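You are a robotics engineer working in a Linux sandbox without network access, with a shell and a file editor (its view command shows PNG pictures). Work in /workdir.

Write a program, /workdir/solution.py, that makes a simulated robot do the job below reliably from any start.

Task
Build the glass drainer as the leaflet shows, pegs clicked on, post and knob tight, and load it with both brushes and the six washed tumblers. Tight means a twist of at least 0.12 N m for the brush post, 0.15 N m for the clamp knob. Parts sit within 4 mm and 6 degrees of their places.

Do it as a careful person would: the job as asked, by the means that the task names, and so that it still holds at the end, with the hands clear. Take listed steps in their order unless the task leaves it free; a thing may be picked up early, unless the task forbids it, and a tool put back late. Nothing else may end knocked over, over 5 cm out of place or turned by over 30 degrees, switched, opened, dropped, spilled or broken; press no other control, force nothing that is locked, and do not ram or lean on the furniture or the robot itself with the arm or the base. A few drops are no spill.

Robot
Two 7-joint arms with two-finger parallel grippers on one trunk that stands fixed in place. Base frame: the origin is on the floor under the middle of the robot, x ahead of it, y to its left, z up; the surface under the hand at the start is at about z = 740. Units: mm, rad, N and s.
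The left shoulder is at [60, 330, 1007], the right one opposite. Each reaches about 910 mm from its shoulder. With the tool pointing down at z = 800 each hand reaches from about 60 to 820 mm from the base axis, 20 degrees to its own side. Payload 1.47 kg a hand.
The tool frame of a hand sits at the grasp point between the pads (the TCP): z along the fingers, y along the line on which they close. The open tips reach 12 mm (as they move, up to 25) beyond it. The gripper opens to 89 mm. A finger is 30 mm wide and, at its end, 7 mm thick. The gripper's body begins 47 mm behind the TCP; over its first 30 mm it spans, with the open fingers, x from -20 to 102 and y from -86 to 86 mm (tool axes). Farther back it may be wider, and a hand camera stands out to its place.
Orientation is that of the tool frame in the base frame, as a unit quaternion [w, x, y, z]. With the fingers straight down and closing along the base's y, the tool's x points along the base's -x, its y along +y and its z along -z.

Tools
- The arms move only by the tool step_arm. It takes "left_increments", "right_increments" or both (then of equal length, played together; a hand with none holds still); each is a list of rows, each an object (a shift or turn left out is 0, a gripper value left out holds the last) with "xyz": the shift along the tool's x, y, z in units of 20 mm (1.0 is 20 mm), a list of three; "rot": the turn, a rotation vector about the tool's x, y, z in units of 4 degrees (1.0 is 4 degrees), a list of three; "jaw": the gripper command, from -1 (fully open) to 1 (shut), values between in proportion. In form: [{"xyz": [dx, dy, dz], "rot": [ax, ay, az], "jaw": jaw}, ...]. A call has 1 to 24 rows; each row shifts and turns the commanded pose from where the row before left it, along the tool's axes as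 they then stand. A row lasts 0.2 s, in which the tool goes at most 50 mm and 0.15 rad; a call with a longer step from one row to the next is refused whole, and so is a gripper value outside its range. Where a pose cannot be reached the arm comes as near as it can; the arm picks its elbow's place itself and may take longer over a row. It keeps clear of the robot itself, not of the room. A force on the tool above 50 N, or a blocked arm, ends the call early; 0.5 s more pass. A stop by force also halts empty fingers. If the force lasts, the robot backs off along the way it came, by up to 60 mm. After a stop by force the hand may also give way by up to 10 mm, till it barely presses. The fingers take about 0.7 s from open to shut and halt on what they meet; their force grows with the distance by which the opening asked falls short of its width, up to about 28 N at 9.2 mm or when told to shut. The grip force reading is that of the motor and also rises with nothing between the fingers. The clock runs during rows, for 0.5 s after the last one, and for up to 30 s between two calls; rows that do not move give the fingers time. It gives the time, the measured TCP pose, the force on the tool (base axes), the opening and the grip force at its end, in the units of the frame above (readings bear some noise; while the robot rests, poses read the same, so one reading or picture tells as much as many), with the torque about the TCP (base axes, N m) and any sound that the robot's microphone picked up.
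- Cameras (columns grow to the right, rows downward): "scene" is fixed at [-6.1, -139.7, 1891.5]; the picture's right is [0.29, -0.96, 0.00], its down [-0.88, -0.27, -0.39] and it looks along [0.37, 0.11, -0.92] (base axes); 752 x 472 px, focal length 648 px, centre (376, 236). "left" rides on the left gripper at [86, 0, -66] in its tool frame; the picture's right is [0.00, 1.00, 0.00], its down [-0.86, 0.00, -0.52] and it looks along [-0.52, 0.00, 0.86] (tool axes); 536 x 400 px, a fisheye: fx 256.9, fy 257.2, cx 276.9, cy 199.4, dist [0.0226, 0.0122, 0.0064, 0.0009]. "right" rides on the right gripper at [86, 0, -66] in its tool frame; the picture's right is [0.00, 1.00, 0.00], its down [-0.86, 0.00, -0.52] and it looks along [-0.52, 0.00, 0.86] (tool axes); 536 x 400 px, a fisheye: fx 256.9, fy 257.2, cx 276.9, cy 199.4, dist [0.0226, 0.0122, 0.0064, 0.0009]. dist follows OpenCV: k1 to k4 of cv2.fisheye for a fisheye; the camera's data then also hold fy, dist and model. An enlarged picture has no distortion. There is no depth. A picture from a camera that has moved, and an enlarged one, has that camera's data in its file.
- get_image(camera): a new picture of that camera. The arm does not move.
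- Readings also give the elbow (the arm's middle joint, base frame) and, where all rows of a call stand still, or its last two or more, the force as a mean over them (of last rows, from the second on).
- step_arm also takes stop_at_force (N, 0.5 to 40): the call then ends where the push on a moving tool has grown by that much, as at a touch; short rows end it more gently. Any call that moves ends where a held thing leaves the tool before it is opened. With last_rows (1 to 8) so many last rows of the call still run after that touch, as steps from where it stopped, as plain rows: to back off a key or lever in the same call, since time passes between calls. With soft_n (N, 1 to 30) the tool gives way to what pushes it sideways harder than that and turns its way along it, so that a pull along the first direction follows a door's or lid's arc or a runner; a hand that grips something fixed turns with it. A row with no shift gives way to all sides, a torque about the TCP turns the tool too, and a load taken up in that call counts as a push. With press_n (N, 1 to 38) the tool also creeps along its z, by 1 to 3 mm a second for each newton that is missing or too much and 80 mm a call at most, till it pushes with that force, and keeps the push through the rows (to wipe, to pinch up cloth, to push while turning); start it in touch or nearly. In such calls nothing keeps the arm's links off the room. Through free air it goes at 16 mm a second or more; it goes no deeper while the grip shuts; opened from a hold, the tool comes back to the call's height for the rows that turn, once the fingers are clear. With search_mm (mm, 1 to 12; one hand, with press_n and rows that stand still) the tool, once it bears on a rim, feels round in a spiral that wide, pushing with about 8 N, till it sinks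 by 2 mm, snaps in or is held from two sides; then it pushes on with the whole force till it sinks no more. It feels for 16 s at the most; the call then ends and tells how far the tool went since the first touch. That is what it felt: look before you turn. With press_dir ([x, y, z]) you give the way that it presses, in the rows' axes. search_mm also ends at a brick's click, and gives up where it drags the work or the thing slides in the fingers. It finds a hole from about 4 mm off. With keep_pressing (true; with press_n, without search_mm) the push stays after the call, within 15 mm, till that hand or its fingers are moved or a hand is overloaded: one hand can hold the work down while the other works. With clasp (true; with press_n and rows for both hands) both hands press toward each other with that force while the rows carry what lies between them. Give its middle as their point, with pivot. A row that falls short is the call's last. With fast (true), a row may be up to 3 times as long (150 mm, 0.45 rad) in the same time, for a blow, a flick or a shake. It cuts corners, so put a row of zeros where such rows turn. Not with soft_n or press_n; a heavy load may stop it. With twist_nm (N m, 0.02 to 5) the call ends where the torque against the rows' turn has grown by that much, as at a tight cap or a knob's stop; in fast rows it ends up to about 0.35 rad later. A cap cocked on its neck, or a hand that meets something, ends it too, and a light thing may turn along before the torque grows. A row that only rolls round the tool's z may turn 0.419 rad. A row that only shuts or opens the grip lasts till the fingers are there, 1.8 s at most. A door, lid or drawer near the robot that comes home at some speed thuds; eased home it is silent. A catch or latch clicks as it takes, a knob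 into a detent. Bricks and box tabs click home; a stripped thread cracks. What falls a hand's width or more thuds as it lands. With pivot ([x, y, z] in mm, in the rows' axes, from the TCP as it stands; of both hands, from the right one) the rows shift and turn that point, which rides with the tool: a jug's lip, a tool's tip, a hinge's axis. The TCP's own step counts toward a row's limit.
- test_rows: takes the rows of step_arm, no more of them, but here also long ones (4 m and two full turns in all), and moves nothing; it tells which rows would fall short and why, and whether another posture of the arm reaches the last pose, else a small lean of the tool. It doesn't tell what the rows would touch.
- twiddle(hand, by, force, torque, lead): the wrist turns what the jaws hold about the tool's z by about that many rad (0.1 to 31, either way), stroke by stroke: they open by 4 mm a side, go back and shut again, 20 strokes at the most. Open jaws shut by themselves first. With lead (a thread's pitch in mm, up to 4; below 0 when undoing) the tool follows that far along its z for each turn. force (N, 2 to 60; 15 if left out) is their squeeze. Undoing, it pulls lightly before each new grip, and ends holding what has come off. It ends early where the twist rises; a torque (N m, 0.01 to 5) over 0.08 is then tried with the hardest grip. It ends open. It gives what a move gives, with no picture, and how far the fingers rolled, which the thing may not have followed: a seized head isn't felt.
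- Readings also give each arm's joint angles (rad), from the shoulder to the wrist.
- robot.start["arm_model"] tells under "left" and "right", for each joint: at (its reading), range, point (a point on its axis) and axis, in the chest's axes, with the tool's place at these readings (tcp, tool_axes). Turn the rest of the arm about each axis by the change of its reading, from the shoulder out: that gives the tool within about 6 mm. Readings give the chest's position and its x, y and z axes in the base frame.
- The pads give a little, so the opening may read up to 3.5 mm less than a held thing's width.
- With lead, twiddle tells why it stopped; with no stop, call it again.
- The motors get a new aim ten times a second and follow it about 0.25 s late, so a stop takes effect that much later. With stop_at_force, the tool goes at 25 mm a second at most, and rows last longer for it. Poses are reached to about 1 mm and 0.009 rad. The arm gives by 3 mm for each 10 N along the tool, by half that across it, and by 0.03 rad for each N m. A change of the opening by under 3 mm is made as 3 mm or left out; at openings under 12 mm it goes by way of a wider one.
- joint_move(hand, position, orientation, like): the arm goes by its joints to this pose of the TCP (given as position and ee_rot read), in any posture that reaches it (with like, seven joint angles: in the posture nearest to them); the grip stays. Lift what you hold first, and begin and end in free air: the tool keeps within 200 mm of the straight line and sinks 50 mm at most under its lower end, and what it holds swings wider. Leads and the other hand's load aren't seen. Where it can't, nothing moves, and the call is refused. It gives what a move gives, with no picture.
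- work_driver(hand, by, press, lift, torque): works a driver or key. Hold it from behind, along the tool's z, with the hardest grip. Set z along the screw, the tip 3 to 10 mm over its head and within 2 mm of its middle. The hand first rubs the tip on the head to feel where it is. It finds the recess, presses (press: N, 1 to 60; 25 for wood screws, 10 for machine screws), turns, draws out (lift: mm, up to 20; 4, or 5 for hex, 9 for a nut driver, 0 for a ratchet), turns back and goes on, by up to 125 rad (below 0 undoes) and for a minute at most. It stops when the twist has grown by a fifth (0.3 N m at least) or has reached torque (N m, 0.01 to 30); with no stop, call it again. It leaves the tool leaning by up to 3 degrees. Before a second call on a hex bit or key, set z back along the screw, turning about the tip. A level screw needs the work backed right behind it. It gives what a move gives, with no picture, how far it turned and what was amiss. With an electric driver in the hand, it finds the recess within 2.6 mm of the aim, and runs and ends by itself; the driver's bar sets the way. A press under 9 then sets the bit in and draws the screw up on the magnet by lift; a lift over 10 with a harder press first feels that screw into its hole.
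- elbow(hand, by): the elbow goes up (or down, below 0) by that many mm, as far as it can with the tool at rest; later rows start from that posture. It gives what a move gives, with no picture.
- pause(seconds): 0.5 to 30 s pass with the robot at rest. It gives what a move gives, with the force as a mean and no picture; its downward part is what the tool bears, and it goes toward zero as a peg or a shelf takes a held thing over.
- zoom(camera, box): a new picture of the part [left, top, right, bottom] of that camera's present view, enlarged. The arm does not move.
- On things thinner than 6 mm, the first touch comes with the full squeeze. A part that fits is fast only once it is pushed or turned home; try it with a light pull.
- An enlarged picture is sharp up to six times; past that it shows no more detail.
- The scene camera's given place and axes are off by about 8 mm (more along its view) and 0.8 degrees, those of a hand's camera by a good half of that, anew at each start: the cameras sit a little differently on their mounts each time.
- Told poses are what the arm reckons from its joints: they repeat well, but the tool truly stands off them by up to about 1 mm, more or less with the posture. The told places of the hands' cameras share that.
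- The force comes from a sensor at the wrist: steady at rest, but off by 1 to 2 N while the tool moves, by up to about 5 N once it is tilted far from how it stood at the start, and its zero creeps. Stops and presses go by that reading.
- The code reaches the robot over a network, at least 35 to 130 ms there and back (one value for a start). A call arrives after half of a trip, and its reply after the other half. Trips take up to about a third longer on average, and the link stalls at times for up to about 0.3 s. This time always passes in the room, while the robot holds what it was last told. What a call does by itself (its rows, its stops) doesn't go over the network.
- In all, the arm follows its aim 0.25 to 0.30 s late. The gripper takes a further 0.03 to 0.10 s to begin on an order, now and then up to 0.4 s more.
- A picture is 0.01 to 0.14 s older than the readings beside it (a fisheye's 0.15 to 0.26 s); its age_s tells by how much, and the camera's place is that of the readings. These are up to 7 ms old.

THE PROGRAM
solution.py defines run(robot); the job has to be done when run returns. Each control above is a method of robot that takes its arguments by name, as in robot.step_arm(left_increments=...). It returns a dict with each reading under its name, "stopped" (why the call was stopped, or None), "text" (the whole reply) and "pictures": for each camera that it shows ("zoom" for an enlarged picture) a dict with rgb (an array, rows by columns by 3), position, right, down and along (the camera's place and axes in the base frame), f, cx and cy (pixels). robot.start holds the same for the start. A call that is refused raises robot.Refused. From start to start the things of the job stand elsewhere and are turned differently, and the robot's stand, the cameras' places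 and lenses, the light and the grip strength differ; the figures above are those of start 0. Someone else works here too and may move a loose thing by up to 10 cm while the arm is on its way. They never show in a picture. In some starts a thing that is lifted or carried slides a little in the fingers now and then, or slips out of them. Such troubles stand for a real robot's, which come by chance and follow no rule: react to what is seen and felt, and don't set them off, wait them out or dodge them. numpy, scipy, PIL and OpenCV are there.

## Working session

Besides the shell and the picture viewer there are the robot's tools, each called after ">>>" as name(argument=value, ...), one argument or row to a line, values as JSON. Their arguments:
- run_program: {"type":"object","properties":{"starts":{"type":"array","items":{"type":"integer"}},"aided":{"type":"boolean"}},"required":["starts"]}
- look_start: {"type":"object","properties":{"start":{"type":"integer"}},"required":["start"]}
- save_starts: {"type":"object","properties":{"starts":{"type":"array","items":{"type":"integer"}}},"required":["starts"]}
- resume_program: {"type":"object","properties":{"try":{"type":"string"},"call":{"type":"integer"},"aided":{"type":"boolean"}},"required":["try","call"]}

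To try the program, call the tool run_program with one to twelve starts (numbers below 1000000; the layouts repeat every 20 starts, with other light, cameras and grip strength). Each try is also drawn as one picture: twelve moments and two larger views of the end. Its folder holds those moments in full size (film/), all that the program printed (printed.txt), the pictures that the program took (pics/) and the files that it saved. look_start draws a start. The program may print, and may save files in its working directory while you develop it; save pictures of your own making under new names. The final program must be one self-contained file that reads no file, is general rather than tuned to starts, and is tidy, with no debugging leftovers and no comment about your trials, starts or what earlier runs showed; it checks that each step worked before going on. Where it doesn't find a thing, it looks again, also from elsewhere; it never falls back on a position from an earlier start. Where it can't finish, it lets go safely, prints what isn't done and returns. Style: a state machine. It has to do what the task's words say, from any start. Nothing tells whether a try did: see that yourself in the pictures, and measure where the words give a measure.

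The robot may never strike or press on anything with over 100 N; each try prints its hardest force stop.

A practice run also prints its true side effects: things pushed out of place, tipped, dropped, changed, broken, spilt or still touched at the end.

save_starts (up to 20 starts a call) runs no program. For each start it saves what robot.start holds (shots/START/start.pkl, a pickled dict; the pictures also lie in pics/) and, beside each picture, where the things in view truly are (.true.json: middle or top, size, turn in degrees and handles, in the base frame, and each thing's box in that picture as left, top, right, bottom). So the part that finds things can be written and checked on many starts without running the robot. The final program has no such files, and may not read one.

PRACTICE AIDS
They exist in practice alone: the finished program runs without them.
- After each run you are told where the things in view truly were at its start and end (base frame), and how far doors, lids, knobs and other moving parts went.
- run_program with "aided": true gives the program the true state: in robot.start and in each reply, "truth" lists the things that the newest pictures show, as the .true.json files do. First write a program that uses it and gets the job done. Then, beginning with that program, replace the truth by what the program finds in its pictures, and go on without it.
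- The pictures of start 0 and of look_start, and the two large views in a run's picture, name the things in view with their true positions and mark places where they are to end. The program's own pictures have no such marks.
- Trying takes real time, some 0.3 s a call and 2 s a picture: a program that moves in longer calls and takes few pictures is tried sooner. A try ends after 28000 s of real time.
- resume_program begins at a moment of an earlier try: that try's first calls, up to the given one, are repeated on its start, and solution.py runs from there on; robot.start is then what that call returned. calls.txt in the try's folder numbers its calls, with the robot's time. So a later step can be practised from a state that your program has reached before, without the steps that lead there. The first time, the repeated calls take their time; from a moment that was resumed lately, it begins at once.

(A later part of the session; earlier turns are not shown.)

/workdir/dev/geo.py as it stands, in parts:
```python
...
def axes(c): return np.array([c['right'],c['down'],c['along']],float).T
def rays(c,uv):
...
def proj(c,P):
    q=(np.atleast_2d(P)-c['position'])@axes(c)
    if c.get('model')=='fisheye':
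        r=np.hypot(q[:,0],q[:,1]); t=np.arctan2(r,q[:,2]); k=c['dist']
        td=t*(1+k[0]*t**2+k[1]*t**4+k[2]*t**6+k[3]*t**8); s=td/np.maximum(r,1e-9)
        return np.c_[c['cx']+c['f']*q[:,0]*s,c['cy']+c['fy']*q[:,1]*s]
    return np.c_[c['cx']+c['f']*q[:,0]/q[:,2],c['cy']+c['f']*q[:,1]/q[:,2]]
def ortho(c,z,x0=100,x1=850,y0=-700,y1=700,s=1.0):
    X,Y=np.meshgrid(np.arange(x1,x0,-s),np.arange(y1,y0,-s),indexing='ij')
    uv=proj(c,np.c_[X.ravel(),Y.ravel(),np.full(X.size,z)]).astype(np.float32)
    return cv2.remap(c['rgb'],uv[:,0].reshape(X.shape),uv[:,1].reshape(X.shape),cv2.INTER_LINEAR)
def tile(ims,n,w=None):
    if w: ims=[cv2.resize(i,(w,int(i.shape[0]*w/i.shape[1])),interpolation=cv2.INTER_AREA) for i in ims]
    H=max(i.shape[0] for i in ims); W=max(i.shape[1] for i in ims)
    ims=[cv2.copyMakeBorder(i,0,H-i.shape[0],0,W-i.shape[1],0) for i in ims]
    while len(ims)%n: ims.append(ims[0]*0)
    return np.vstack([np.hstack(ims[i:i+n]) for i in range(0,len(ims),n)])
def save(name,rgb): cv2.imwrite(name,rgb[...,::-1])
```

```bash
cd /workdir/dev; python3 -c "
from geo import *
from scipy.spatial.transform import Rotation as Rot
import re
S,L=pickle.load(open('../runs/005_start0/log.pkl','rb'))
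cmd={}
for l in open('../runs/005_start0/printed.txt'):
    m=re.match(r'(\d+) (\w+) go \[(.*?)\] err \[(.*?)\].* t ([\d.]+) \[(.*)',l)
    if m and len(m[6])<3: cmd[float(m[5])]=np.array(m[3].split(),float)
CAMR=np.array([[0,1,0],[-0.8554,0,-0.518],[-0.518,0,0.8554]]).T
for k in S:
    c=S[k]; h=c['hand']; r=c['read']; q=r[h+'_ee_rot']; R=Rot.from_quat([q[1],q[2],q[3],q[0]]).as_matrix()
    if r['time'] in cmd:
        Rc=axes(c)@CAMR.T
        print('%-14s'%k,'read-cmd',R.T@(r[h+'_position']-cmd[r['time']]),'cam-cmd',Rc.T@(c['position']-cmd[r['time']]),'cam-read',Rc.T@(c['position']-r[h+'_position']),Rot.from_matrix(R.T@Rc).as_rotvec()*57.3)
"
python3 -c "
import pickle,numpy as np
from scipy.spatial.transform import Rotation as Rot
np.set_printoptions(precision=2, suppress=True, linewidth=170)
for i in range(10):
    r=pickle.load(open(f'../shots/{i}/start.pkl','rb'))
    o=[]
    for h in ('left','right'):
        c=r['pictures'][h]; q=r[h+'_ee_rot']; R=Rot.from_quat([q[1],q[2],q[3],q[0]]).as_matrix()
        o+=[R.T@(c['position']-r[h+'_position']),R.T@c['along']*100,np.array(r['arm_model'][h]['tcp'])+[0,0,1007]-r[h+'_position']]
    print(*o)
"
```

```text
tray_right_0   read-cmd [-0.09  0.7   0.28] cam-cmd [ 87.38   0.32 -66.06] cam-read [ 87.47  -0.38 -66.34] [ 0.01 -0.03 -0.03]
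tray_right_1   read-cmd [-0.39 -1.1   0.59] cam-cmd [ 87.14  -0.42 -65.58] cam-read [ 87.54   0.68 -66.16] [-0.04 -0.03 -0.01]
trayA_right_1  read-cmd [-0.39 -1.1   0.59] cam-cmd [ 87.25   0.2  -66.16] cam-read [ 87.64   1.31 -66.74] [-0.08 -0.11 -0.07]
trayB_right_1  read-cmd [-0.39 -1.1   0.59] cam-cmd [ 87.03   0.03 -65.79] cam-read [ 87.43   1.14 -66.37] [-0.05 -0.08 -0.05]
tray_right_2   read-cmd [-0.46 -0.15 -0.35] cam-cmd [ 86.85   0.41 -66.1 ] cam-read [ 87.31   0.57 -65.75] [ 0.13  0.   -0.03]
tray_right_3   read-cmd [0.21 0.13 0.6 ] cam-cmd [ 87.16  -0.57 -65.47] cam-read [ 86.95  -0.71 -66.07] [ 0.07 -0.03  0.02]
tray_right_5   read-cmd [ 0.74  0.   -0.34] cam-cmd [ 87.97  -0.61 -66.29] cam-read [ 87.23  -0.61 -65.95] [-0.02  0.04 -0.04]
trayA_right_5  read-cmd [ 0.74  0.   -0.34] cam-cmd [ 87.98  -0.57 -66.27] cam-read [ 87.24  -0.57 -65.93] [-0.02  0.05 -0.07]
trayB_right_5  read-cmd [ 0.74  0.   -0.34] cam-cmd [ 87.99  -0.56 -66.25] cam-read [ 87.25  -0.56 -65.92] [-0.02  0.06 -0.08]
fing_right_0   read-cmd [ 0.2 -0.4 -0.2] cam-cmd [ 87.7   -0.56 -66.34] cam-read [ 87.5   -0.16 -66.14] [-0.04 -0.01  0.05]
fing_right_1   read-cmd [ 0.2 -0.4 -0.2] cam-cmd [ 87.7   -0.56 -66.34] cam-read [ 87.5   -0.16 -66.14] [-0.04 -0.01  0.05]
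fing_right_2   read-cmd [ 0.2 -0.4 -0.2] cam-cmd [ 87.7   -0.66 -66.34] cam-read [ 87.5   -0.26 -66.14] [-0.04 -0.01  0.05]
tray_left_0    read-cmd [ 0.81 -0.7   0.58] cam-cmd [ 86.62  -0.92 -65.3 ] cam-read [ 85.81  -0.22 -65.87] [-0.02  0.09 -0.04]
tray_left_1    read-cmd [0.17 0.3  0.08] cam-cmd [ 86.29  -0.17 -65.96] cam-read [ 86.12  -0.47 -66.04] [0.04 0.02 0.06]
trayA_left_1   read-cmd [0.17 0.3  0.08] cam-cmd [ 86.28  -0.16 -65.97] cam-read [ 86.11  -0.46 -66.05] [0.03 0.01 0.06]
trayB_left_1   read-cmd [0.17 0.3  0.08] cam-cmd [ 86.28  -0.25 -65.98] cam-read [ 86.1   -0.55 -66.06] [0.03 0.01 0.06]
tray_left_2    read-cmd [0.33 0.01 0.25] cam-cmd [ 86.27   0.1  -65.76] cam-read [ 85.94   0.09 -66.01] [ 0.01  0.03 -0.  ]
tray_left_3    read-cmd [ 0.22 -0.41  0.09] cam-cmd [ 86.45  -0.75 -65.88] cam-read [ 86.23  -0.34 -65.97] [0.01 0.14 0.12]
tray_left_5    read-cmd [ 0.03 -0.5  -0.92] cam-cmd [ 86.18  -0.76 -66.67] cam-read [ 86.15  -0.26 -65.75] [0.02 0.05 0.05]
trayA_left_5   read-cmd [ 0.03 -0.5  -0.92] cam-cmd [ 86.17  -0.78 -66.76] cam-read [ 86.14  -0.28 -65.84] [0.02 0.06 0.06]
trayB_left_5   read-cmd [ 0.03 -0.5  -0.92] cam-cmd [ 86.18  -0.79 -66.75] cam-read [ 86.15  -0.29 -65.83] [0.02 0.07 0.07]
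fing_left_0    read-cmd [ 0.5 -0.6 -0.4] cam-cmd [ 86.45  -0.88 -66.33] cam-read [ 85.95  -0.28 -65.93] [ 0.01  0.05 -0.08]
fing_left_1    read-cmd [ 0.5 -0.6 -0.3] cam-cmd [ 86.45  -0.87 -66.33] cam-read [ 85.95  -0.27 -66.03] [ 0.01  0.05 -0.08]
fing_left_2    read-cmd [ 0.5 -0.6 -0.3] cam-cmd [ 86.45  -0.87 -66.33] cam-read [ 85.95  -0.27 -66.03] [ 0.01  0.05 -0.08]
knob_0         read-cmd [-0.37 -0.1   0.26] cam-cmd [ 87.02  -0.12 -65.33] cam-read [ 87.38  -0.02 -65.58] [ 0.   -0.02  0.01]
knob_1         read-cmd [-0.5  -0.14  0.3 ] cam-cmd [ 86.67   0.26 -65.68] cam-read [ 87.17   0.4  -65.98] [0.04 0.17 0.08]
cup_0          read-cmd [0.7  0.2  0.13] cam-cmd [ 87.84  -0.22 -65.69] cam-read [ 87.14  -0.42 -65.82] [-0.04  0.09  0.01]
cup_1          read-cmd [-0.14  0.51 -0.21] cam-cmd [ 86.99   0.88 -66.27] cam-read [ 87.12   0.37 -66.06] [0.04 0.08 0.01]
brush_0        read-cmd [ 0.2  -0.2  -0.23] cam-cmd [ 87.31  -0.67 -66.01] cam-read [ 87.1   -0.47 -65.78] [-0.    0.01  0.05]
peg1_0         read-cmd [ 0.43 -0.6   0.37] cam-cmd [ 87.44  -0.91 -65.66] cam-read [ 87.01  -0.31 -66.03] [-0.02 -0.01 -0.02]
peg2_0         read-cmd [-0.28 -0.8  -0.45] cam-cmd [ 86.78  -1.09 -66.23] cam-read [ 87.06  -0.29 -65.78] [ 0.03 -0.04  0.01]
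post_0         read-cmd [-0.44 -0.2  -0.91] cam-cmd [ 86.78  -0.46 -66.66] cam-read [ 87.22  -0.26 -65.74] [-0.05  0.07  0.05]
plate_0        read-cmd [ 0.72 -0.6  -1.74] cam-cmd [ 86.77  -0.72 -67.48] cam-read [ 86.05  -0.12 -65.74] [0.03 0.14 0.06]
green_0        read-cmd [-0.38 -0.2   0.03] cam-cmd [ 85.58  -0.42 -65.64] cam-read [ 85.96  -0.22 -65.68] [0.06 0.05 0.08]
green_1        read-cmd [ 0.52 -0.04  0.41] cam-cmd [ 86.52  -0.06 -65.36] cam-read [ 86.    -0.01 -65.77] [-0.03  0.11 -0.02]
clear_0        read-cmd [-0.45  0.6  -0.09] cam-cmd [ 85.57   0.39 -65.91] cam-read [ 86.02  -0.21 -65.82] [-0.04 -0.   -0.03]
[ 85.84  -0.22 -66.05] [-51.75  -0.07  85.57] [ 0.   0.2 -0.1] [ 87.4   -0.52 -65.9 ] [-51.79   0.01  85.54] [0.1 0.1 0. ]
[ 87.2  -0.1 -66. ] [-51.55  -0.14  85.69] [-0.2  0.   0.1] [ 86.13   1.   -65.73] [-51.64  -0.1   85.64] [ 0.   0.1 -0.2]
[ 86.83  -0.6  -65.83] [-51.81   0.06  85.53] [-0.1  0.  -0.1] [ 85.6    0.56 -64.2 ] [-51.81  -0.03  85.54] [0.2 0.1 0. ]
[ 87.07   0.03 -65.77] [-51.67   0.15  85.62] [-0.2 -0.2  0.1] [ 85.87   0.6  -66.17] [-51.71   0.2   85.59] [ 0.1 -0.1  0.1]
[ 86.5  -0.6 -65.9] [-51.71  -0.17  85.59] [0.1 0.  0.1] [ 87.     0.09 -65.8 ] [-51.8    0.06  85.54] [ 0.   0.  -0.1]
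[ 86.6  -0.5 -66. ] [-51.72  -0.09  85.58] [0.  0.1 0.2] [ 86.8    0.79 -66.  ] [-51.71  -0.17  85.6 ] [0.1 0.2 0.1]
[ 86.27  -0.23 -65.97] [-51.65  -0.11  85.62] [-0.2  0.1  0.1] [ 87.   -0.7 -66. ] [-51.69  -0.15  85.6 ] [0.1 0.  0.1]
[ 86.1  -0.1 -66. ] [-51.84   0.07  85.51] [ 0.1 -0.1  0.1] [ 86.4  -0.7 -66. ] [-51.8   -0.13  85.54] [0.1 0.1 0.1]
[ 86.67   0.4  -65.97] [-51.65  -0.03  85.62] [-0.2  0.1 -0.1] [ 85.57   0.3  -66.17] [-51.6    0.07  85.65] [0.1 0.  0.1]
[ 86.87  -0.7  -66.07] [-51.65  -0.22  85.63] [ 0.  -0.1  0.2] [ 86.43   1.03 -66.03] [-51.74  -0.14  85.58] [0.3 0.1 0. ]
```

```bash
cd /workdir/dev; python3 -c "
from geo import *
S,L=pickle.load(open('../runs/005_start0/log.pkl','rb'))
o=ortho(S['tray_right_1'],748,370,610,-200,200,0.25)
for x in range(380,610,20): cv2.line(o,(0,(610-x)*4),(30,(610-x)*4),(255,255,0),1); cv2.putText(o,str(x),(0,(610-x)*4),0,0.5,(255,255,0),1)
for y in range(-180,200,20): cv2.line(o,((200-y)*4,0),((200-y)*4,30),(255,255,0),1); cv2.putText(o,str(y),((200-y)*4,40),0,0.5,(255,255,0),1)
save('../tmp/a.png',o)
save('../tmp/b.png',np.hstack([cv2.resize(S['trayA_right_5']['rgb'][:400],None,fx=1.6,fy=1.6),cv2.resize(S['trayB_right_5']['rgb'][:400],None,fx=1.6,fy=1.6)]))
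"
```

```text
(no output)
```

View /workdir/tmp/a.png

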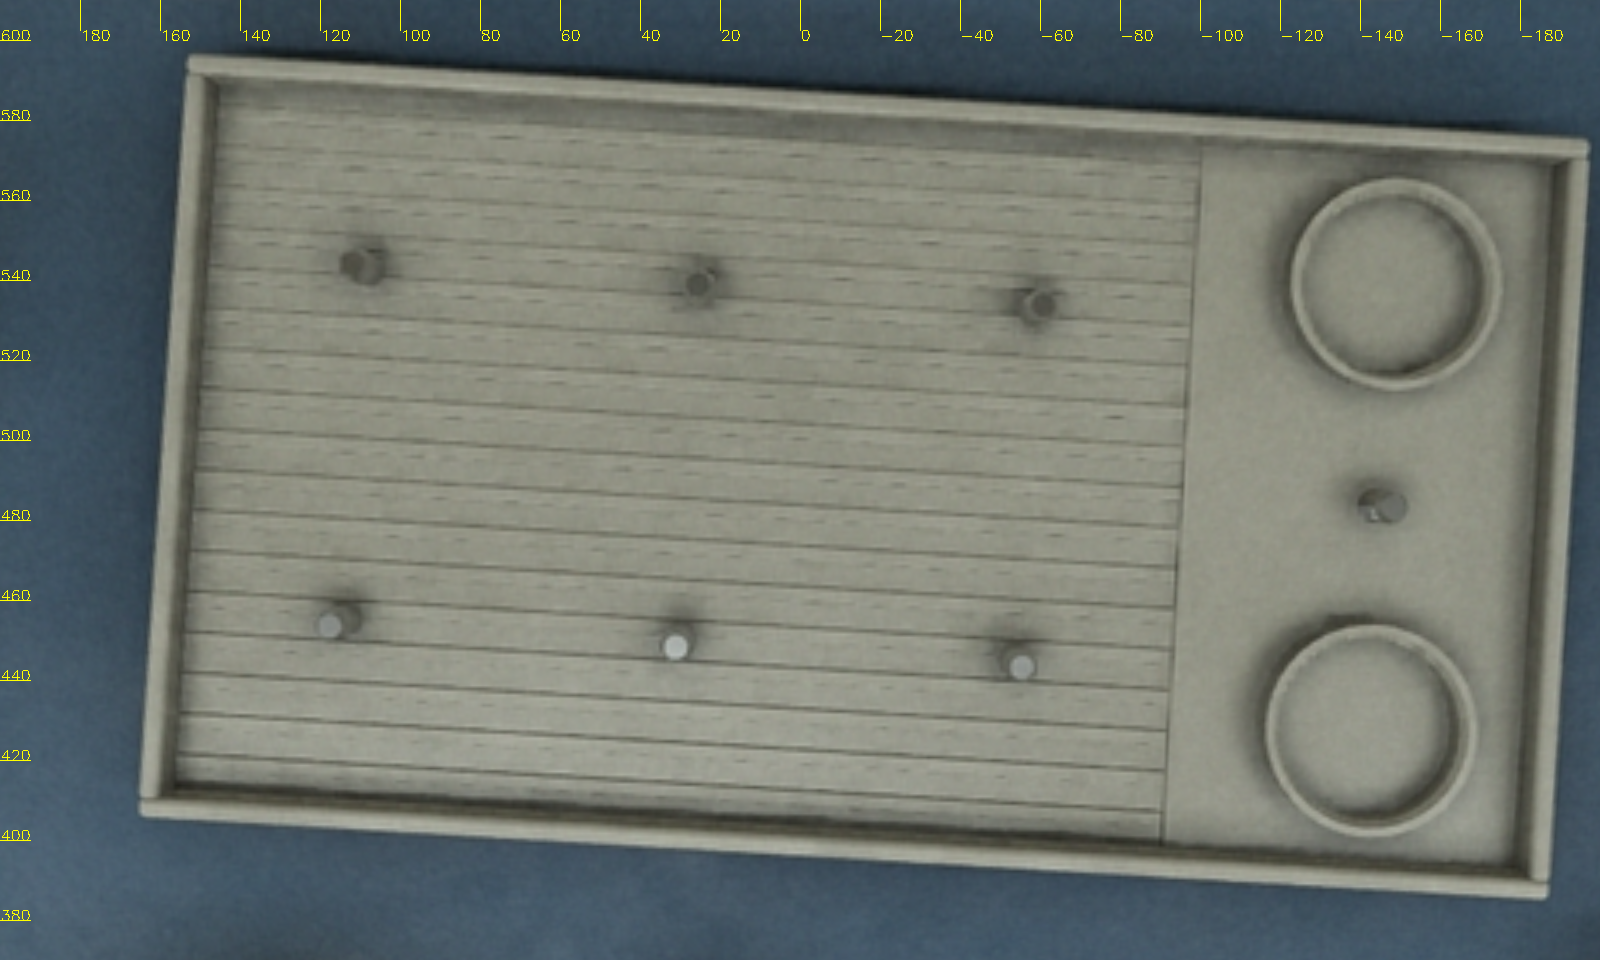

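View /workdir/tmp/b.png

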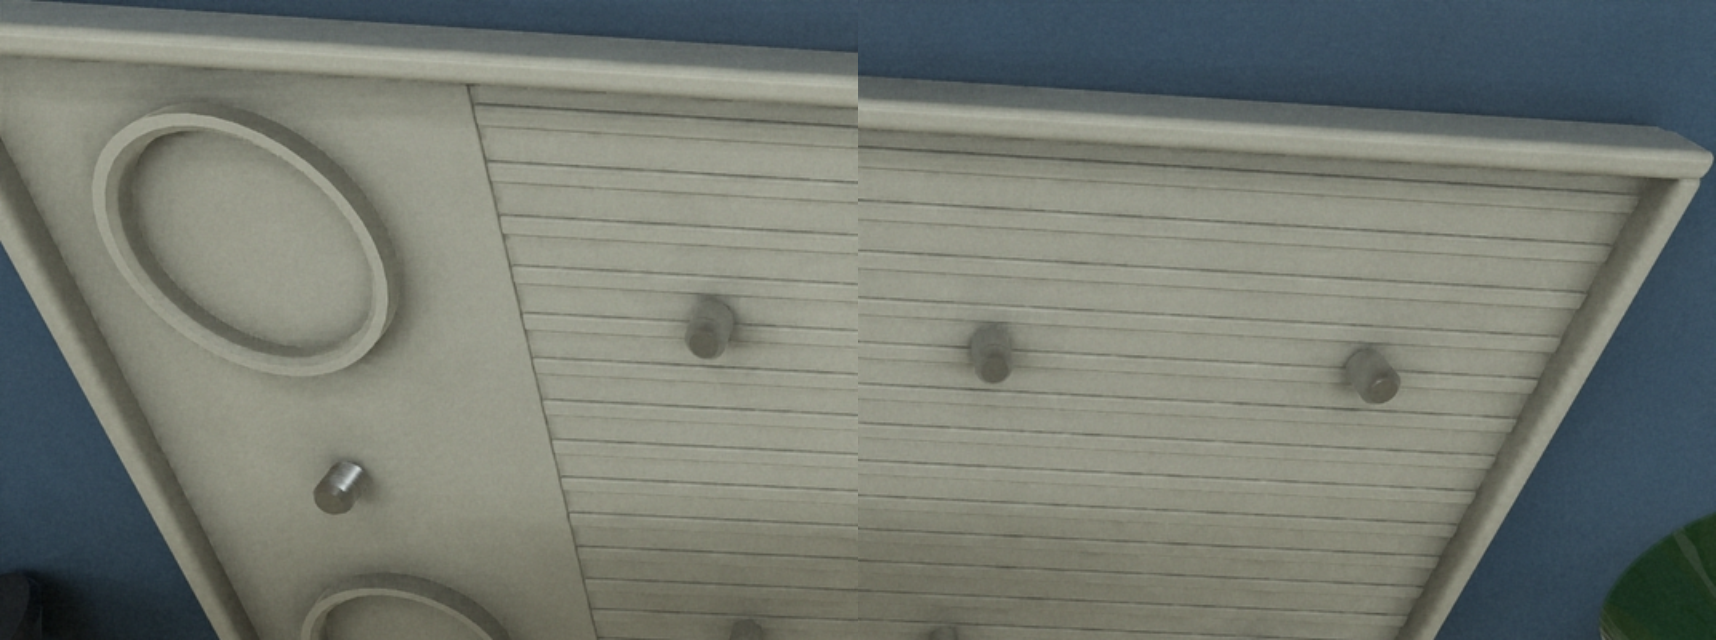

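```bash
cd /workdir/dev; cat > meas.py <<'EOF'
from geo import *
from scipy.spatial.transform import Rotation as Rot
from scipy.optimize import least_squares
def rv(v): return Rot.from_rotvec(v).as_matrix()
def corrected(c,d):
    c2=dict(c); A=axes(c); c2['position']=np.array(c['position'])+A@d[:3]; A=A@rv(np.array(d[3:6])*np.pi/180)
    c2['right'],c2['down'],c2['along']=A.T
    return c2
def prep(c,s=1.0):
    if 'L' not in c: c['L']=cv2.GaussianBlur(c['rgb'].astype(np.float32),(0,0),s)
    return c['L']
def search(c,uv,n,w,pol):
    L=prep(c); s=np.arange(-w-1,w+1.01,0.5)
    m=(uv[:,None]+n[:,None]*s[None,:,None]).astype(np.float32)
    p=cv2.remap(L,m[...,0],m[...,1],cv2.INTER_LINEAR,borderMode=cv2.BORDER_REPLICATE)
    g=p[:,2:]-p[:,:-2]; s=s[1:-1]
    mag=np.linalg.norm(g,axis=2); gg=g.sum(2)/1.732
    e=np.where(pol[:,None]==0,mag,np.maximum(0,gg*pol[:,None]))
    k=np.argmax((e*np.exp(-0.5*(s/w)**2))[:,1:-1],1)+1; i=np.arange(len(k))
    a,b,d=e[i,k-1],e[i,k],e[i,k+1]
    off=s[k]+0.5*np.clip(0.5*(a-d)/np.minimum(a-2*b+d,-1e-6),-1,1)
    H,W=L.shape[:2]
    ok=(uv[:,0]>w+2)&(uv[:,0]<W-w-3)&(uv[:,1]>w+2)&(uv[:,1]<H-w-3)&(b>1.5)&(b>=a)&(b>=d)
    return off,ok,b
def gfit(P,free,views,camf,model,ws=(12,8,5,3,2,2),prior={},show=True):
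    """model(P,cam)->(pts,tang,pol,valid); normal = tangent turned so that it is 'outward'"""
    P=dict(P)
    for w in ws:
        obs=[]
        for c in views:
            cc=camf(P,c); pts,tan,pol,val=model(P,cc)
            uv=proj(cc,pts); t=proj(cc,pts+0.01*tan)-uv; t/=np.linalg.norm(t,axis=1,keepdims=True)+1e-12
            n=np.c_[-t[:,1],t[:,0]]
            val=val&(((pts-cc['position'])@cc['along'])>10)
            off,ok,b=search(c,uv,n,w,pol)
            ok&=val
            obs.append((ok,(uv+n*off[:,None])[ok],n[ok],np.minimum(b[ok]/8,1)))
        def res(x):
            Q=dict(P); Q.update(zip(free,x)); out=[]
            for c,(ok,tg,n,wt) in zip(views,obs):
                cc=camf(Q,c); out.append(((proj(cc,model(Q,cc)[0][ok])-tg)*n).sum(1)*wt)
            out.append([(Q[k]-m)/s*0.3 for k,(m,s) in prior.items()])
            return np.concatenate(out)
        r=least_squares(res,[P[k] for k in free],loss='cauchy',f_scale=max(0.4,w/6),x_scale='jac',max_nfev=15)
        P.update(zip(free,r.x))
        if show: print(w,'n',len(r.fun),'med',np.median(abs(r.fun)).round(3))
    P['_obs']=obs
    return P
def draw(P,c,camf,model,k=1.5):
    cc=camf(P,c); pts,tan,pol,val=model(P,cc); im=cv2.resize(c['rgb'],None,fx=k,fy=k,interpolation=cv2.INTER_CUBIC)
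    im=(255*(im/255.)**0.7).astype(np.uint8)
    for u in (proj(cc,pts[val])+0.5)*k-0.5:
        if abs(u).max()<5000: cv2.circle(im,(int(u[0]*8),int(u[1]*8)),8,(255,255,0),-1,cv2.LINE_AA,3)
    return im
def frame(ax):
    ax=np.array(ax,float); a=np.cross(ax,[0,1,0.01]) if abs(ax[1])<0.9 else np.cross(ax,[1,0,0]); a/=np.linalg.norm(a)
    return a,np.cross(ax,a)
def circle(c,ax,r,n=40):
    a,b=frame(ax); t=np.arange(n)*2*np.pi/n
    rad=np.outer(np.cos(t),a)+np.outer(np.sin(t),b)
    return c+r*rad,np.cross(ax,rad)
def solid(base,ax,prof,cam,n=40,m=8,inner=()):
    """silhouette of a solid of revolution"""
    ax=np.array(ax,float); pts=[];tan=[];val=[];keep=[]
    eye=cam['position']-base; eh=eye@ax; er=eye-eh*ax; ed=np.linalg.norm(er); e1=er/ed; e2=np.cross(ax,e1)
    for i,(r,h) in enumerate(prof):
        p,t=circle(base+h*ax,ax,r,n); pts.append(p); tan.append(t); val.append(np.ones(n,bool)); keep.append(np.full(n,i in inner))
    for (r0,h0),(r1,h1) in zip(prof[:-1],prof[1:]):
        if abs(h1-h0)<1e-6: continue
        cs=(r0+(r1-r0)/(h1-h0)*(eh-h0))/ed; ok=abs(cs)<1; cs=np.clip(cs,-1,1)
        for sg in (1,-1):
            d=cs*e1+sg*np.sqrt(1-cs*cs)*e2; a=base+h0*ax+r0*d; b=base+h1*ax+r1*d
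            pts.append(a+np.outer((np.arange(m)+.5)/m,b-a)); tan.append(np.tile((b-a)/np.linalg.norm(b-a),(m,1))); val.append(np.full(m,ok)); keep.append(np.zeros(m,bool))
    pts=np.vstack(pts); tan=np.vstack(tan); val=np.concatenate(val); keep=np.concatenate(keep)
    # visible where the sight line through the point passes nowhere inside the solid
    R=np.array(prof); d=pts-cam['position']; d/=np.linalg.norm(d,axis=1,keepdims=True)
    s=np.arange(-160,160,0.5); q=(pts-base)[:,None]+d[:,None]*s[None,:,None] if cam.get('vis',True) else None
    if q is not None:
        h=q@ax; rr=np.sqrt(np.maximum((q*q).sum(2)-h*h,0))
        ins=(h>R[0,1]+0.1)&(h<R[-1,1]-0.1)&(rr<np.interp(h,R[:,1]+np.arange(len(R))*1e-6,R[:,0])-0.1)
        val&=~ins.any(1)|(keep&~ins[:,s<0].any(1))
    return pts,tan,val
EOF
cat > m_tray.py <<'EOF'
from meas import *
S,L=pickle.load(open('../runs/005_start0/log.pkl','rb'))
views=[S[k] for k in S if k.startswith('tray')]
P=dict(x=491,y=-15,z=740,yaw=-93.3,L=340,W=184,H=16,r=1.5,rb=1.0,ru=128,rv=55,ro=26,ri=23,rh=10,su0=-122,sd=83,sv=44,sh=15,sr=3,pu=128,ph=18,pr=3.5)
for h in 'lr':
    for i in range(6): P[h+str(i)]=0
def camf(P,c): return corrected(c,np.array([P[c['hand'][0]+str(i)] for i in range(6)]))
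def model(P,cam):
    R=rv([0,0,P['yaw']*np.pi/180]); o=np.array([P['x'],P['y'],P['z']]); eye=R.T@(cam['position']-o)
    pts=[];tan=[];pol=[]
    for nrm,half,ln,n in (((1,0,0),P['L']/2,P['W']/2,24),((-1,0,0),P['L']/2,P['W']/2,24),((0,1,0),P['W']/2,P['L']/2,40),((0,-1,0),P['W']/2,P['L']/2,40)):
        nrm=np.array(nrm,float); t=np.cross([0,0,1],nrm); e=np.array([eye@nrm-half,eye[2]])
        r=P['r'] if e[0]<0 else P['rb']; c=np.array([-r,P['H']-r if e[0]<0 else r]); d=e-c; d/=np.linalg.norm(d); c=c+r*np.array([d[1],-d[0]])
        pts.append(nrm*(half+c[0])+[0,0,c[1]]+np.outer(np.linspace(-1,1,n)*(ln-8),t)); tan.append(np.tile(t,(n,1))); pol+=[-1]*n
    for sg in (1,-1):
        for r,p in ((P['ro'],-1),(P['ri'],1)):
            a,b=circle(np.array([P['ru'],sg*P['rv'],P['rh']]),[0,0,1.],r,30); pts.append(a); tan.append(b); pol+=[p]*30
    for u,v,h,r in [(P['su0']+i*P['sd'],sg*P['sv'],P['sh'],P['sr']) for i in range(3) for sg in(1,-1)]+[(P['pu'],0,P['ph'],P['pr'])]:
        a,b=circle(np.array([u,v,h]),[0,0,1.],r,12); pts.append(a); tan.append(b); pol+=[0]*12
    pts=np.vstack(pts)@R.T+o; tan=np.vstack(tan)@R.T
    return pts,tan,np.array(pol),np.ones(len(pol),bool)
if __name__=='__main__':
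    cam=[h+str(i) for h in 'lr' for i in range(6)]
    prior={k:(0,5 if int(k[1])<3 else 1) for k in cam}
    P=gfit(P,['x','y','z','yaw']+cam,views,camf,model,(25,15,10),prior)
    P=gfit(P,[k for k in P if k[0]!='_'],views,camf,model,(8,5,4,3,2,2),prior)
    print({k:round(float(v),2) for k,v in P.items() if k[0]!='_'})
    pickle.dump(P,open('tray0.pkl','wb'))
    save('../tmp/a.png',tile([draw(P,S[k],camf,model) for k in ('trayA_right_1','trayB_right_5','trayA_left_5','tray_left_2')],2))
EOF
time python3 m_tray.py
```

```text
25 n 4848 med 2.31
15 n 4819 med 1.578
10 n 4686 med 1.321
8 n 4488 med 0.917
5 n 4153 med 0.681
4 n 3881 med 0.57
3 n 3433 med 0.478
2 n 2686 med 0.37
2 n 2644 med 0.363
{'x': 488.51, 'y': -17.06, 'z': 711.86, 'yaw': -95.46, 'L': 340.79, 'W': 184.56, 'H': 46.7, 'r': -0.77, 'rb': 49.08, 'ru': 126.41, 'rv': 54.19, 'ro': 25.69, 'ri': 22.67, 'rh': 46.26, 'su0': -120.78, 'sd': 81.02, 'sv': 43.59, 'sh': 51.18, 'sr': 4.02, 'pu': 126.34, 'ph': 49.75, 'pr': 3.92, 'l0': 6.11, 'l1': 2.51, 'l2': -5.58, 'l3': -0.16, 'l4': -0.35, 'l5': 2.3, 'r0': 2.43, 'r1': -3.4, 'r2': -0.61, 'r3': -0.27, 'r4': -1.04, 'r5': 1.82}
real	1m27.077s
user	1m34.039s
sys	0m1.188s
```

View /workdir/tmp/a.png

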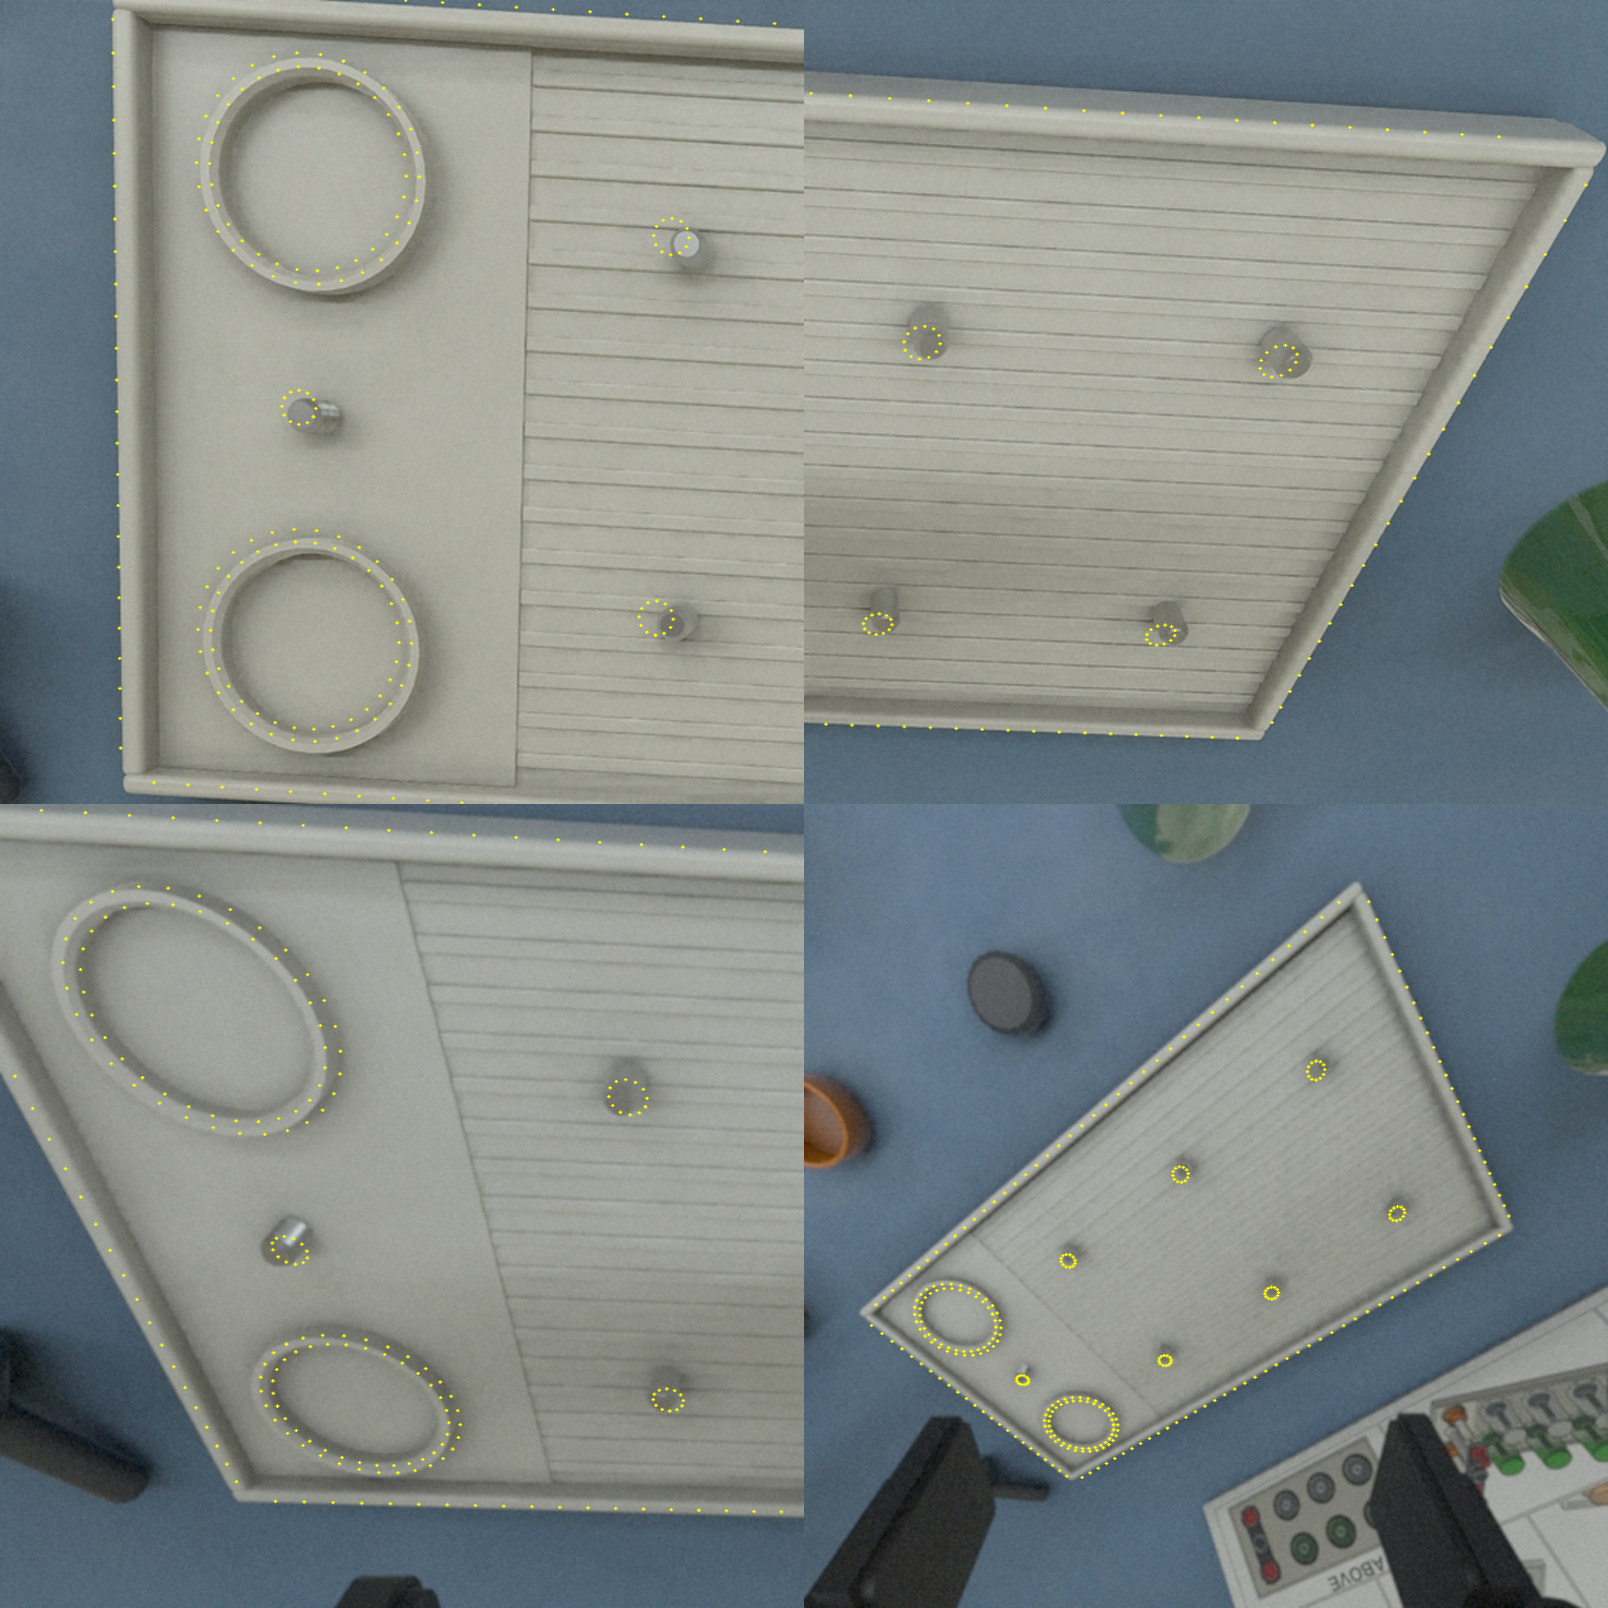

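```bash
cd /workdir/dev; cat > m_tray2.py <<'EOF'
import m_tray
from m_tray import *
P=dict(m_tray.P); P.update(x=489,y=-16,z=740,yaw=-94,L=340,W=184,H=18,ru=126,rv=54,rh=15,su0=-121,sd=81,sv=43.5,sh=21,ph=22)
cam=[h+str(i) for h in 'lr' for i in range(6)]
prior={k:(0,5 if int(k[1])<3 else 1) for k in cam}
def m1(P,c):
    a,b,p,v=model(P,c); v=v.copy(); v[128:]=False
    return a,b,p,v
P=gfit(P,['x','y','z','yaw']+cam,views,camf,m1,(30,15,10),prior)
P=gfit(P,['x','y','z','yaw','L','W','H']+cam,views,camf,m1,(6,3),prior)
print({k:round(float(v),2) for k,v in P.items() if k[0]!='_'})
for c,o in zip(views,P['_obs']):
    cc=camf(P,c); r=((proj(cc,model(P,cc)[0][o[0]])-o[1])*o[2]).sum(1); print(c['hand'],len(r),np.median(abs(r)).round(2),r.mean().round(2))
pickle.dump(P,open('tray0.pkl','wb'))
save('../tmp/a.png',tile([draw(P,S[k],camf,model) for k in ('trayA_right_1','trayB_right_5','trayA_left_5','tray_left_2')],2))
EOF
time python3 m_tray2.py
```

```text
30 n 1712 med 1.094
15 n 1802 med 0.879
10 n 1774 med 0.734
6 n 1696 med 0.592
3 n 1400 med 0.346
{'x': 488.88, 'y': -17.04, 'z': 744.22, 'yaw': -95.38, 'L': 341.28, 'W': 184.86, 'H': 16.09, 'r': 1.5, 'rb': 1.0, 'ru': 126.0, 'rv': 54.0, 'ro': 26.0, 'ri': 23.0, 'rh': 15.0, 'su0': -121.0, 'sd': 81.0, 'sv': 43.5, 'sh': 21.0, 'sr': 3.0, 'pu': 128.0, 'ph': 22.0, 'pr': 3.5, 'l0': 6.77, 'l1': 3.08, 'l2': -5.78, 'l3': -0.11, 'l4': -0.41, 'l5': 2.22, 'r0': 2.25, 'r1': -2.12, 'r2': -0.98, 'r3': -0.15, 'r4': -1.01, 'r5': 1.75}
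right 109 0.2 -0.26
right 97 0.77 0.19
right 28 0.6 0.27
right 27 1.16 0.75
right 94 0.24 -0.16
right 99 0.52 0.16
right 80 0.44 0.42
right 116 0.27 0.09
right 43 0.76 0.48
right 49 0.36 -0.07
left 88 0.24 0.15
left 105 0.4 -0.34
left 30 0.17 0.04
left 32 0.52 -0.37
left 73 0.43 -0.11
left 102 0.32 -0.13
left 91 0.28 0.37
left 87 0.3 -0.29
left 18 0.22 -0.17
left 20 0.17 0.18
real	0m33.734s
user	0m37.122s
sys	0m1.390s
```

View /workdir/tmp/a.png

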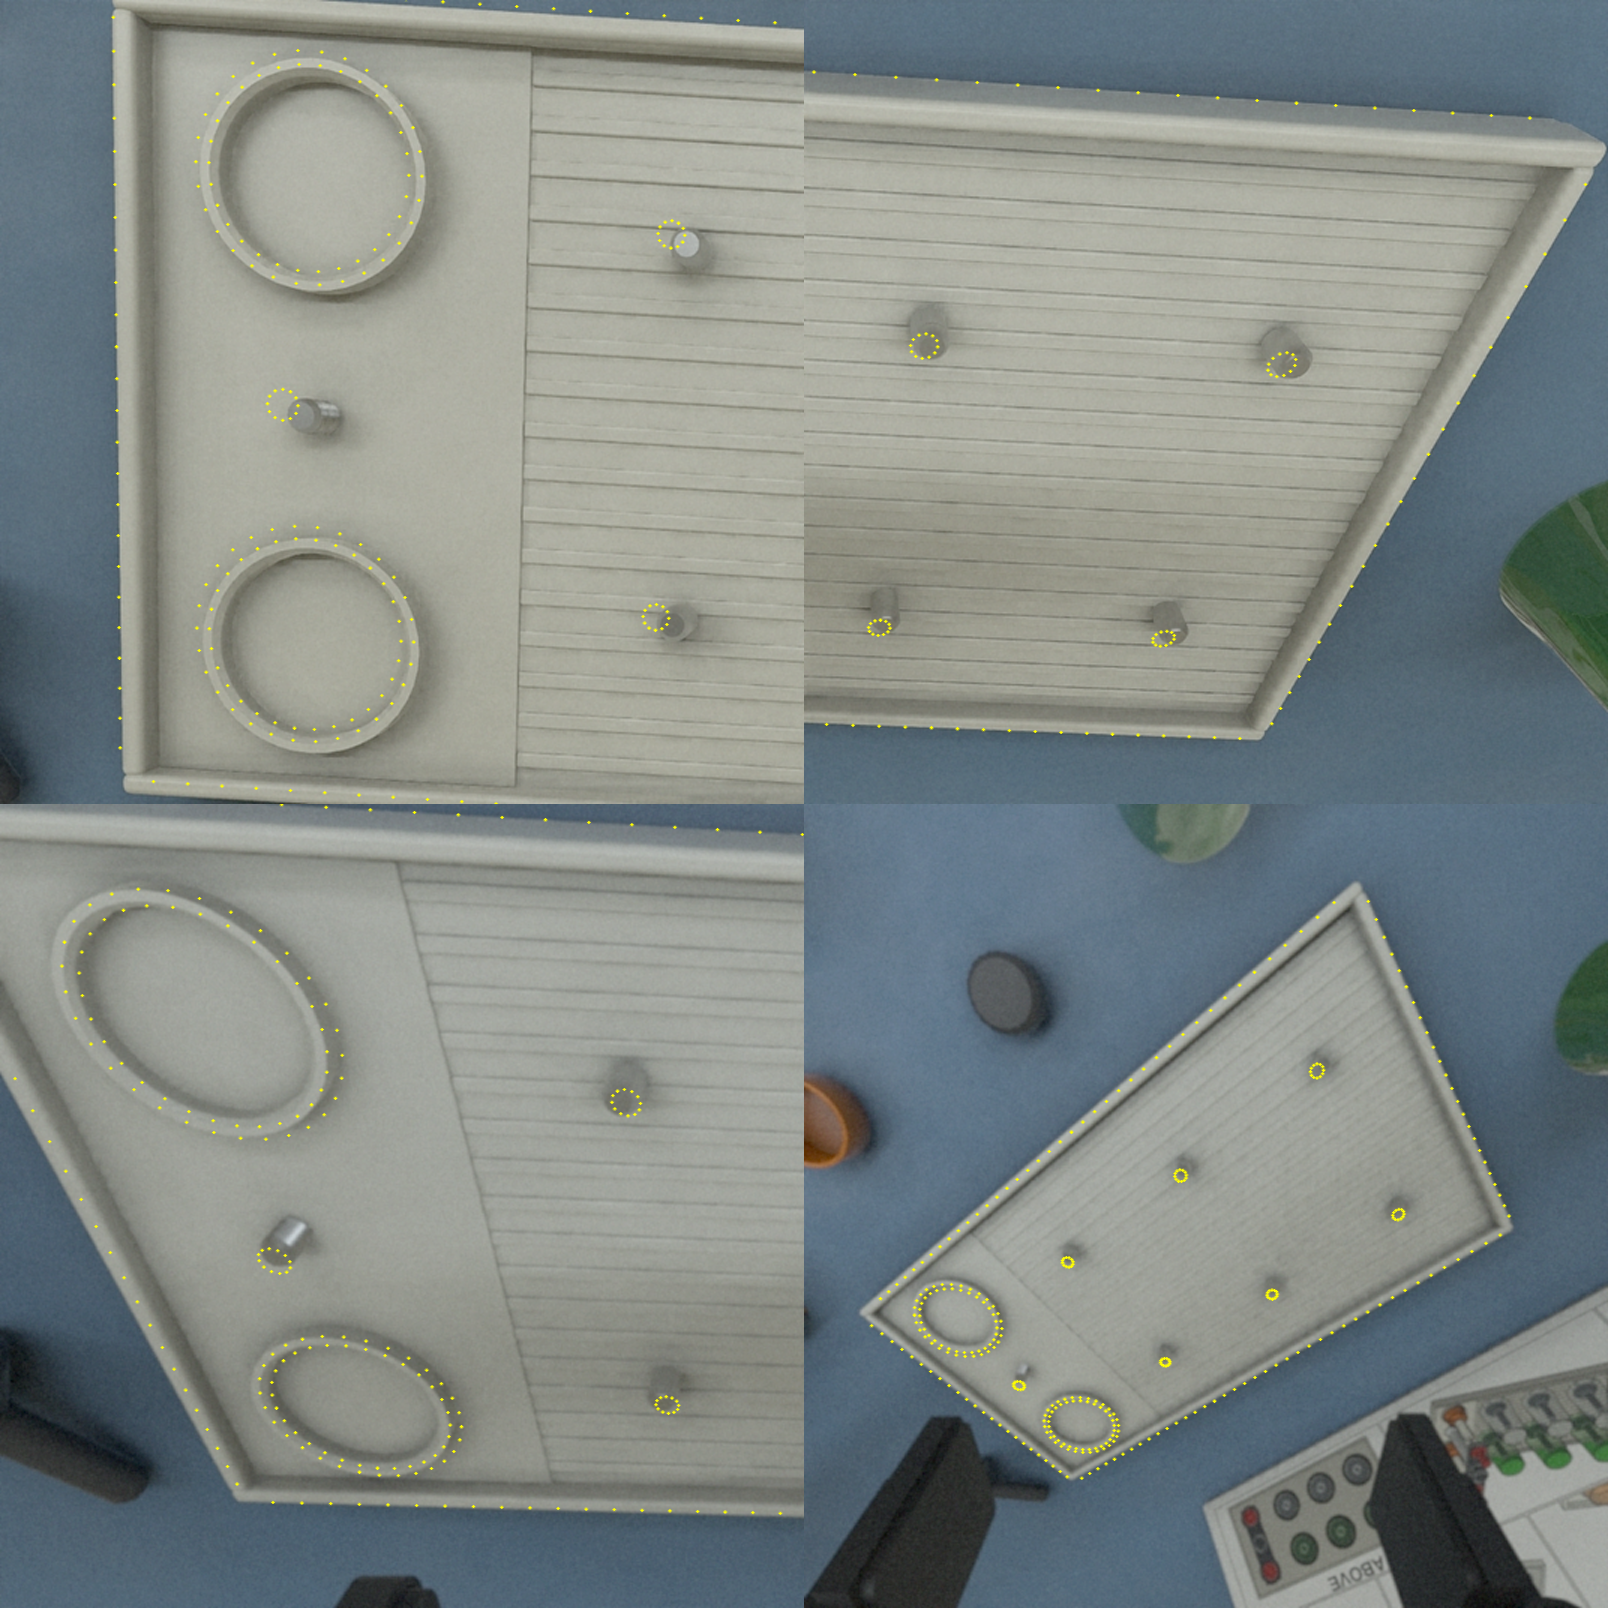

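```bash
cd /workdir/dev; cat > m_chk.py <<'EOF'
from meas import *
st,L=pickle.load(open('../runs/004_start0/log.pkl','rb'))
pics=[list(r['pictures'].values())[0] for n,k,r,_ in L if r['pictures']]
S,L=pickle.load(open('../runs/005_start0/log.pkl','rb'))
sift=cv2.SIFT_create(contrastThreshold=0.01)
def feats(c):
    g=cv2.cvtColor(c['rgb'],cv2.COLOR_RGB2GRAY); k,d=sift.detectAndCompute(g,None); return np.array([p.pt for p in k]),d
def warp(a,b):
    H,W=b['rgb'].shape[:2]; u,v=np.meshgrid(np.arange(W),np.arange(H)); d=rays(b,np.c_[u.ravel(),v.ravel()])
    m=proj(a,a['position']+d*100).astype(np.float32)
    return cv2.remap(a['rgb'],m[:,0].reshape(H,W),m[:,1].reshape(H,W),cv2.INTER_CUBIC)
def cmp(a,b):
    w=warp(a,b); g=lambda i: cv2.GaussianBlur(cv2.cvtColor(i,cv2.COLOR_RGB2GRAY),(0,0),1.5)
    p=cv2.goodFeaturesToTrack(g(b['rgb']),40,0.05,30); q,s,e=cv2.calcOpticalFlowPyrLK(g(b['rgb']),g(w),p,None,winSize=(25,25))
    p=p[:,0]; d=q[:,0]-p; ok=e[:,0]<5
    A=np.c_[(p-268)/268,np.ones(len(p))][ok]; print('f',a['f'],b['f'],'n',ok.sum(),np.linalg.lstsq(A,d[ok],rcond=None)[0].T.ravel(),np.median(d[ok],0))
cmp(pics[1],pics[2]); cmp(pics[1],pics[3]); cmp(pics[1],pics[4]); cmp(pics[3],pics[2])
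for h in('right','left'):
  for i in (1,5):
    for k in 'AB': cmp(S[f'tray_{h}_{i}'],S[f'tray{k}_{h}_{i}'])
import m_tray
from m_tray import model,camf
P=pickle.load(open('tray0.pkl','rb'))
def m1(P,c):
    a,b,p,v=model(P,c); v=v.copy(); v[128:]=False
    return a,b,p,v
for k in S:
    if k.startswith('tray_'):
        c=S[k]; Q=dict(P); fr=['x','y','z','yaw']
        for h in 'lr':
            for i in range(6): Q[h+str(i)]=0
        Q=gfit(Q,fr,[c],camf,m1,(20,10,5,3),show=False); o=Q['_obs'][0]; cc=camf(Q,c); r=((proj(cc,model(Q,cc)[0][o[0]])-o[1])*o[2]).sum(1)
        print(k,np.array([Q[a] for a in fr]),len(r),np.median(abs(r)).round(2))
EOF
python3 m_chk.py
```

```text
f 256.9 445.2 n 24 [ 0.71  1.06 -0.68  0.61  0.69  0.36] [-0.13  1.21]
f 256.9 125.0 n 32 [-200.55  110.27   29.54    6.99  106.21   11.48] [0.56 0.44]
f 256.9 631.3 n 11 [-3.63  2.18  2.29 -2.04 -2.77  4.77] [1.04 3.79]
f 125.0 445.2 n 25 [-0.33 -0.19 -0.91  0.4  -0.54  0.12] [-0.69 -0.05]
f 336.7 811.6 n 26 [ 2.62 13.54  9.95  6.46  2.73 -6.41] [-4.71 -4.03]
f 336.7 779.9 n 32 [-5.31 -7.75 -5.25  0.35 -1.42 -2.2 ] [-4.26 -2.43]
f 270.9 680.1 n 1 [-0.85 -0.58 -2.55 -2.78 -1.91 -8.38] [-2.97 -9.73]
f 270.9 654.2 n 18 [-9.77  0.25  2.2  -0.55  0.24 -0.65] [ 0.29 -0.68]
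f 336.7 808.6 n 25 [-10.28  -3.17  -3.42  -0.85   0.4   -0.18] [-1.35 -0.22]
f 336.7 782.2 n 36 [ 8.76 -9.87 -4.79  0.1   0.65  0.42] [-2.36  0.73]
f 270.9 681.0 n 9 [ 0.68 -0.21  0.85  2.84 -1.96  2.61] [0.18 0.45]
f 270.9 657.3 n 33 [10.24 23.78 -2.53  2.04  6.04 -5.84] [-0.48 -0.75]
tray_right_0 [494.75 -11.85 738.99 -93.46] 105 0.12
tray_right_1 [491.   -15.91 742.26 -93.43] 122 0.12
tray_right_2 [489.52 -13.97 744.68 -93.34] 115 0.12
tray_right_3 [491.53 -17.94 743.46 -93.62] 119 0.15
tray_right_4 [488.16 -17.63 741.86 -93.56] 116 0.19
tray_right_5 [495.02 -17.19 744.7  -93.24] 86 0.16
tray_left_0 [492.74 -22.47 733.37 -93.26] 98 0.12
tray_left_1 [486.62 -23.57 738.77 -93.04] 113 0.07
tray_left_2 [483.74 -22.53 738.06 -93.57] 125 0.07
tray_left_3 [491.85 -23.82 738.08 -93.43] 115 0.16
tray_left_4 [483.45 -16.67 735.9  -92.89] 109 0.16
tray_left_5 [493.66 -28.46 738.66 -93.19] 101 0.19
```

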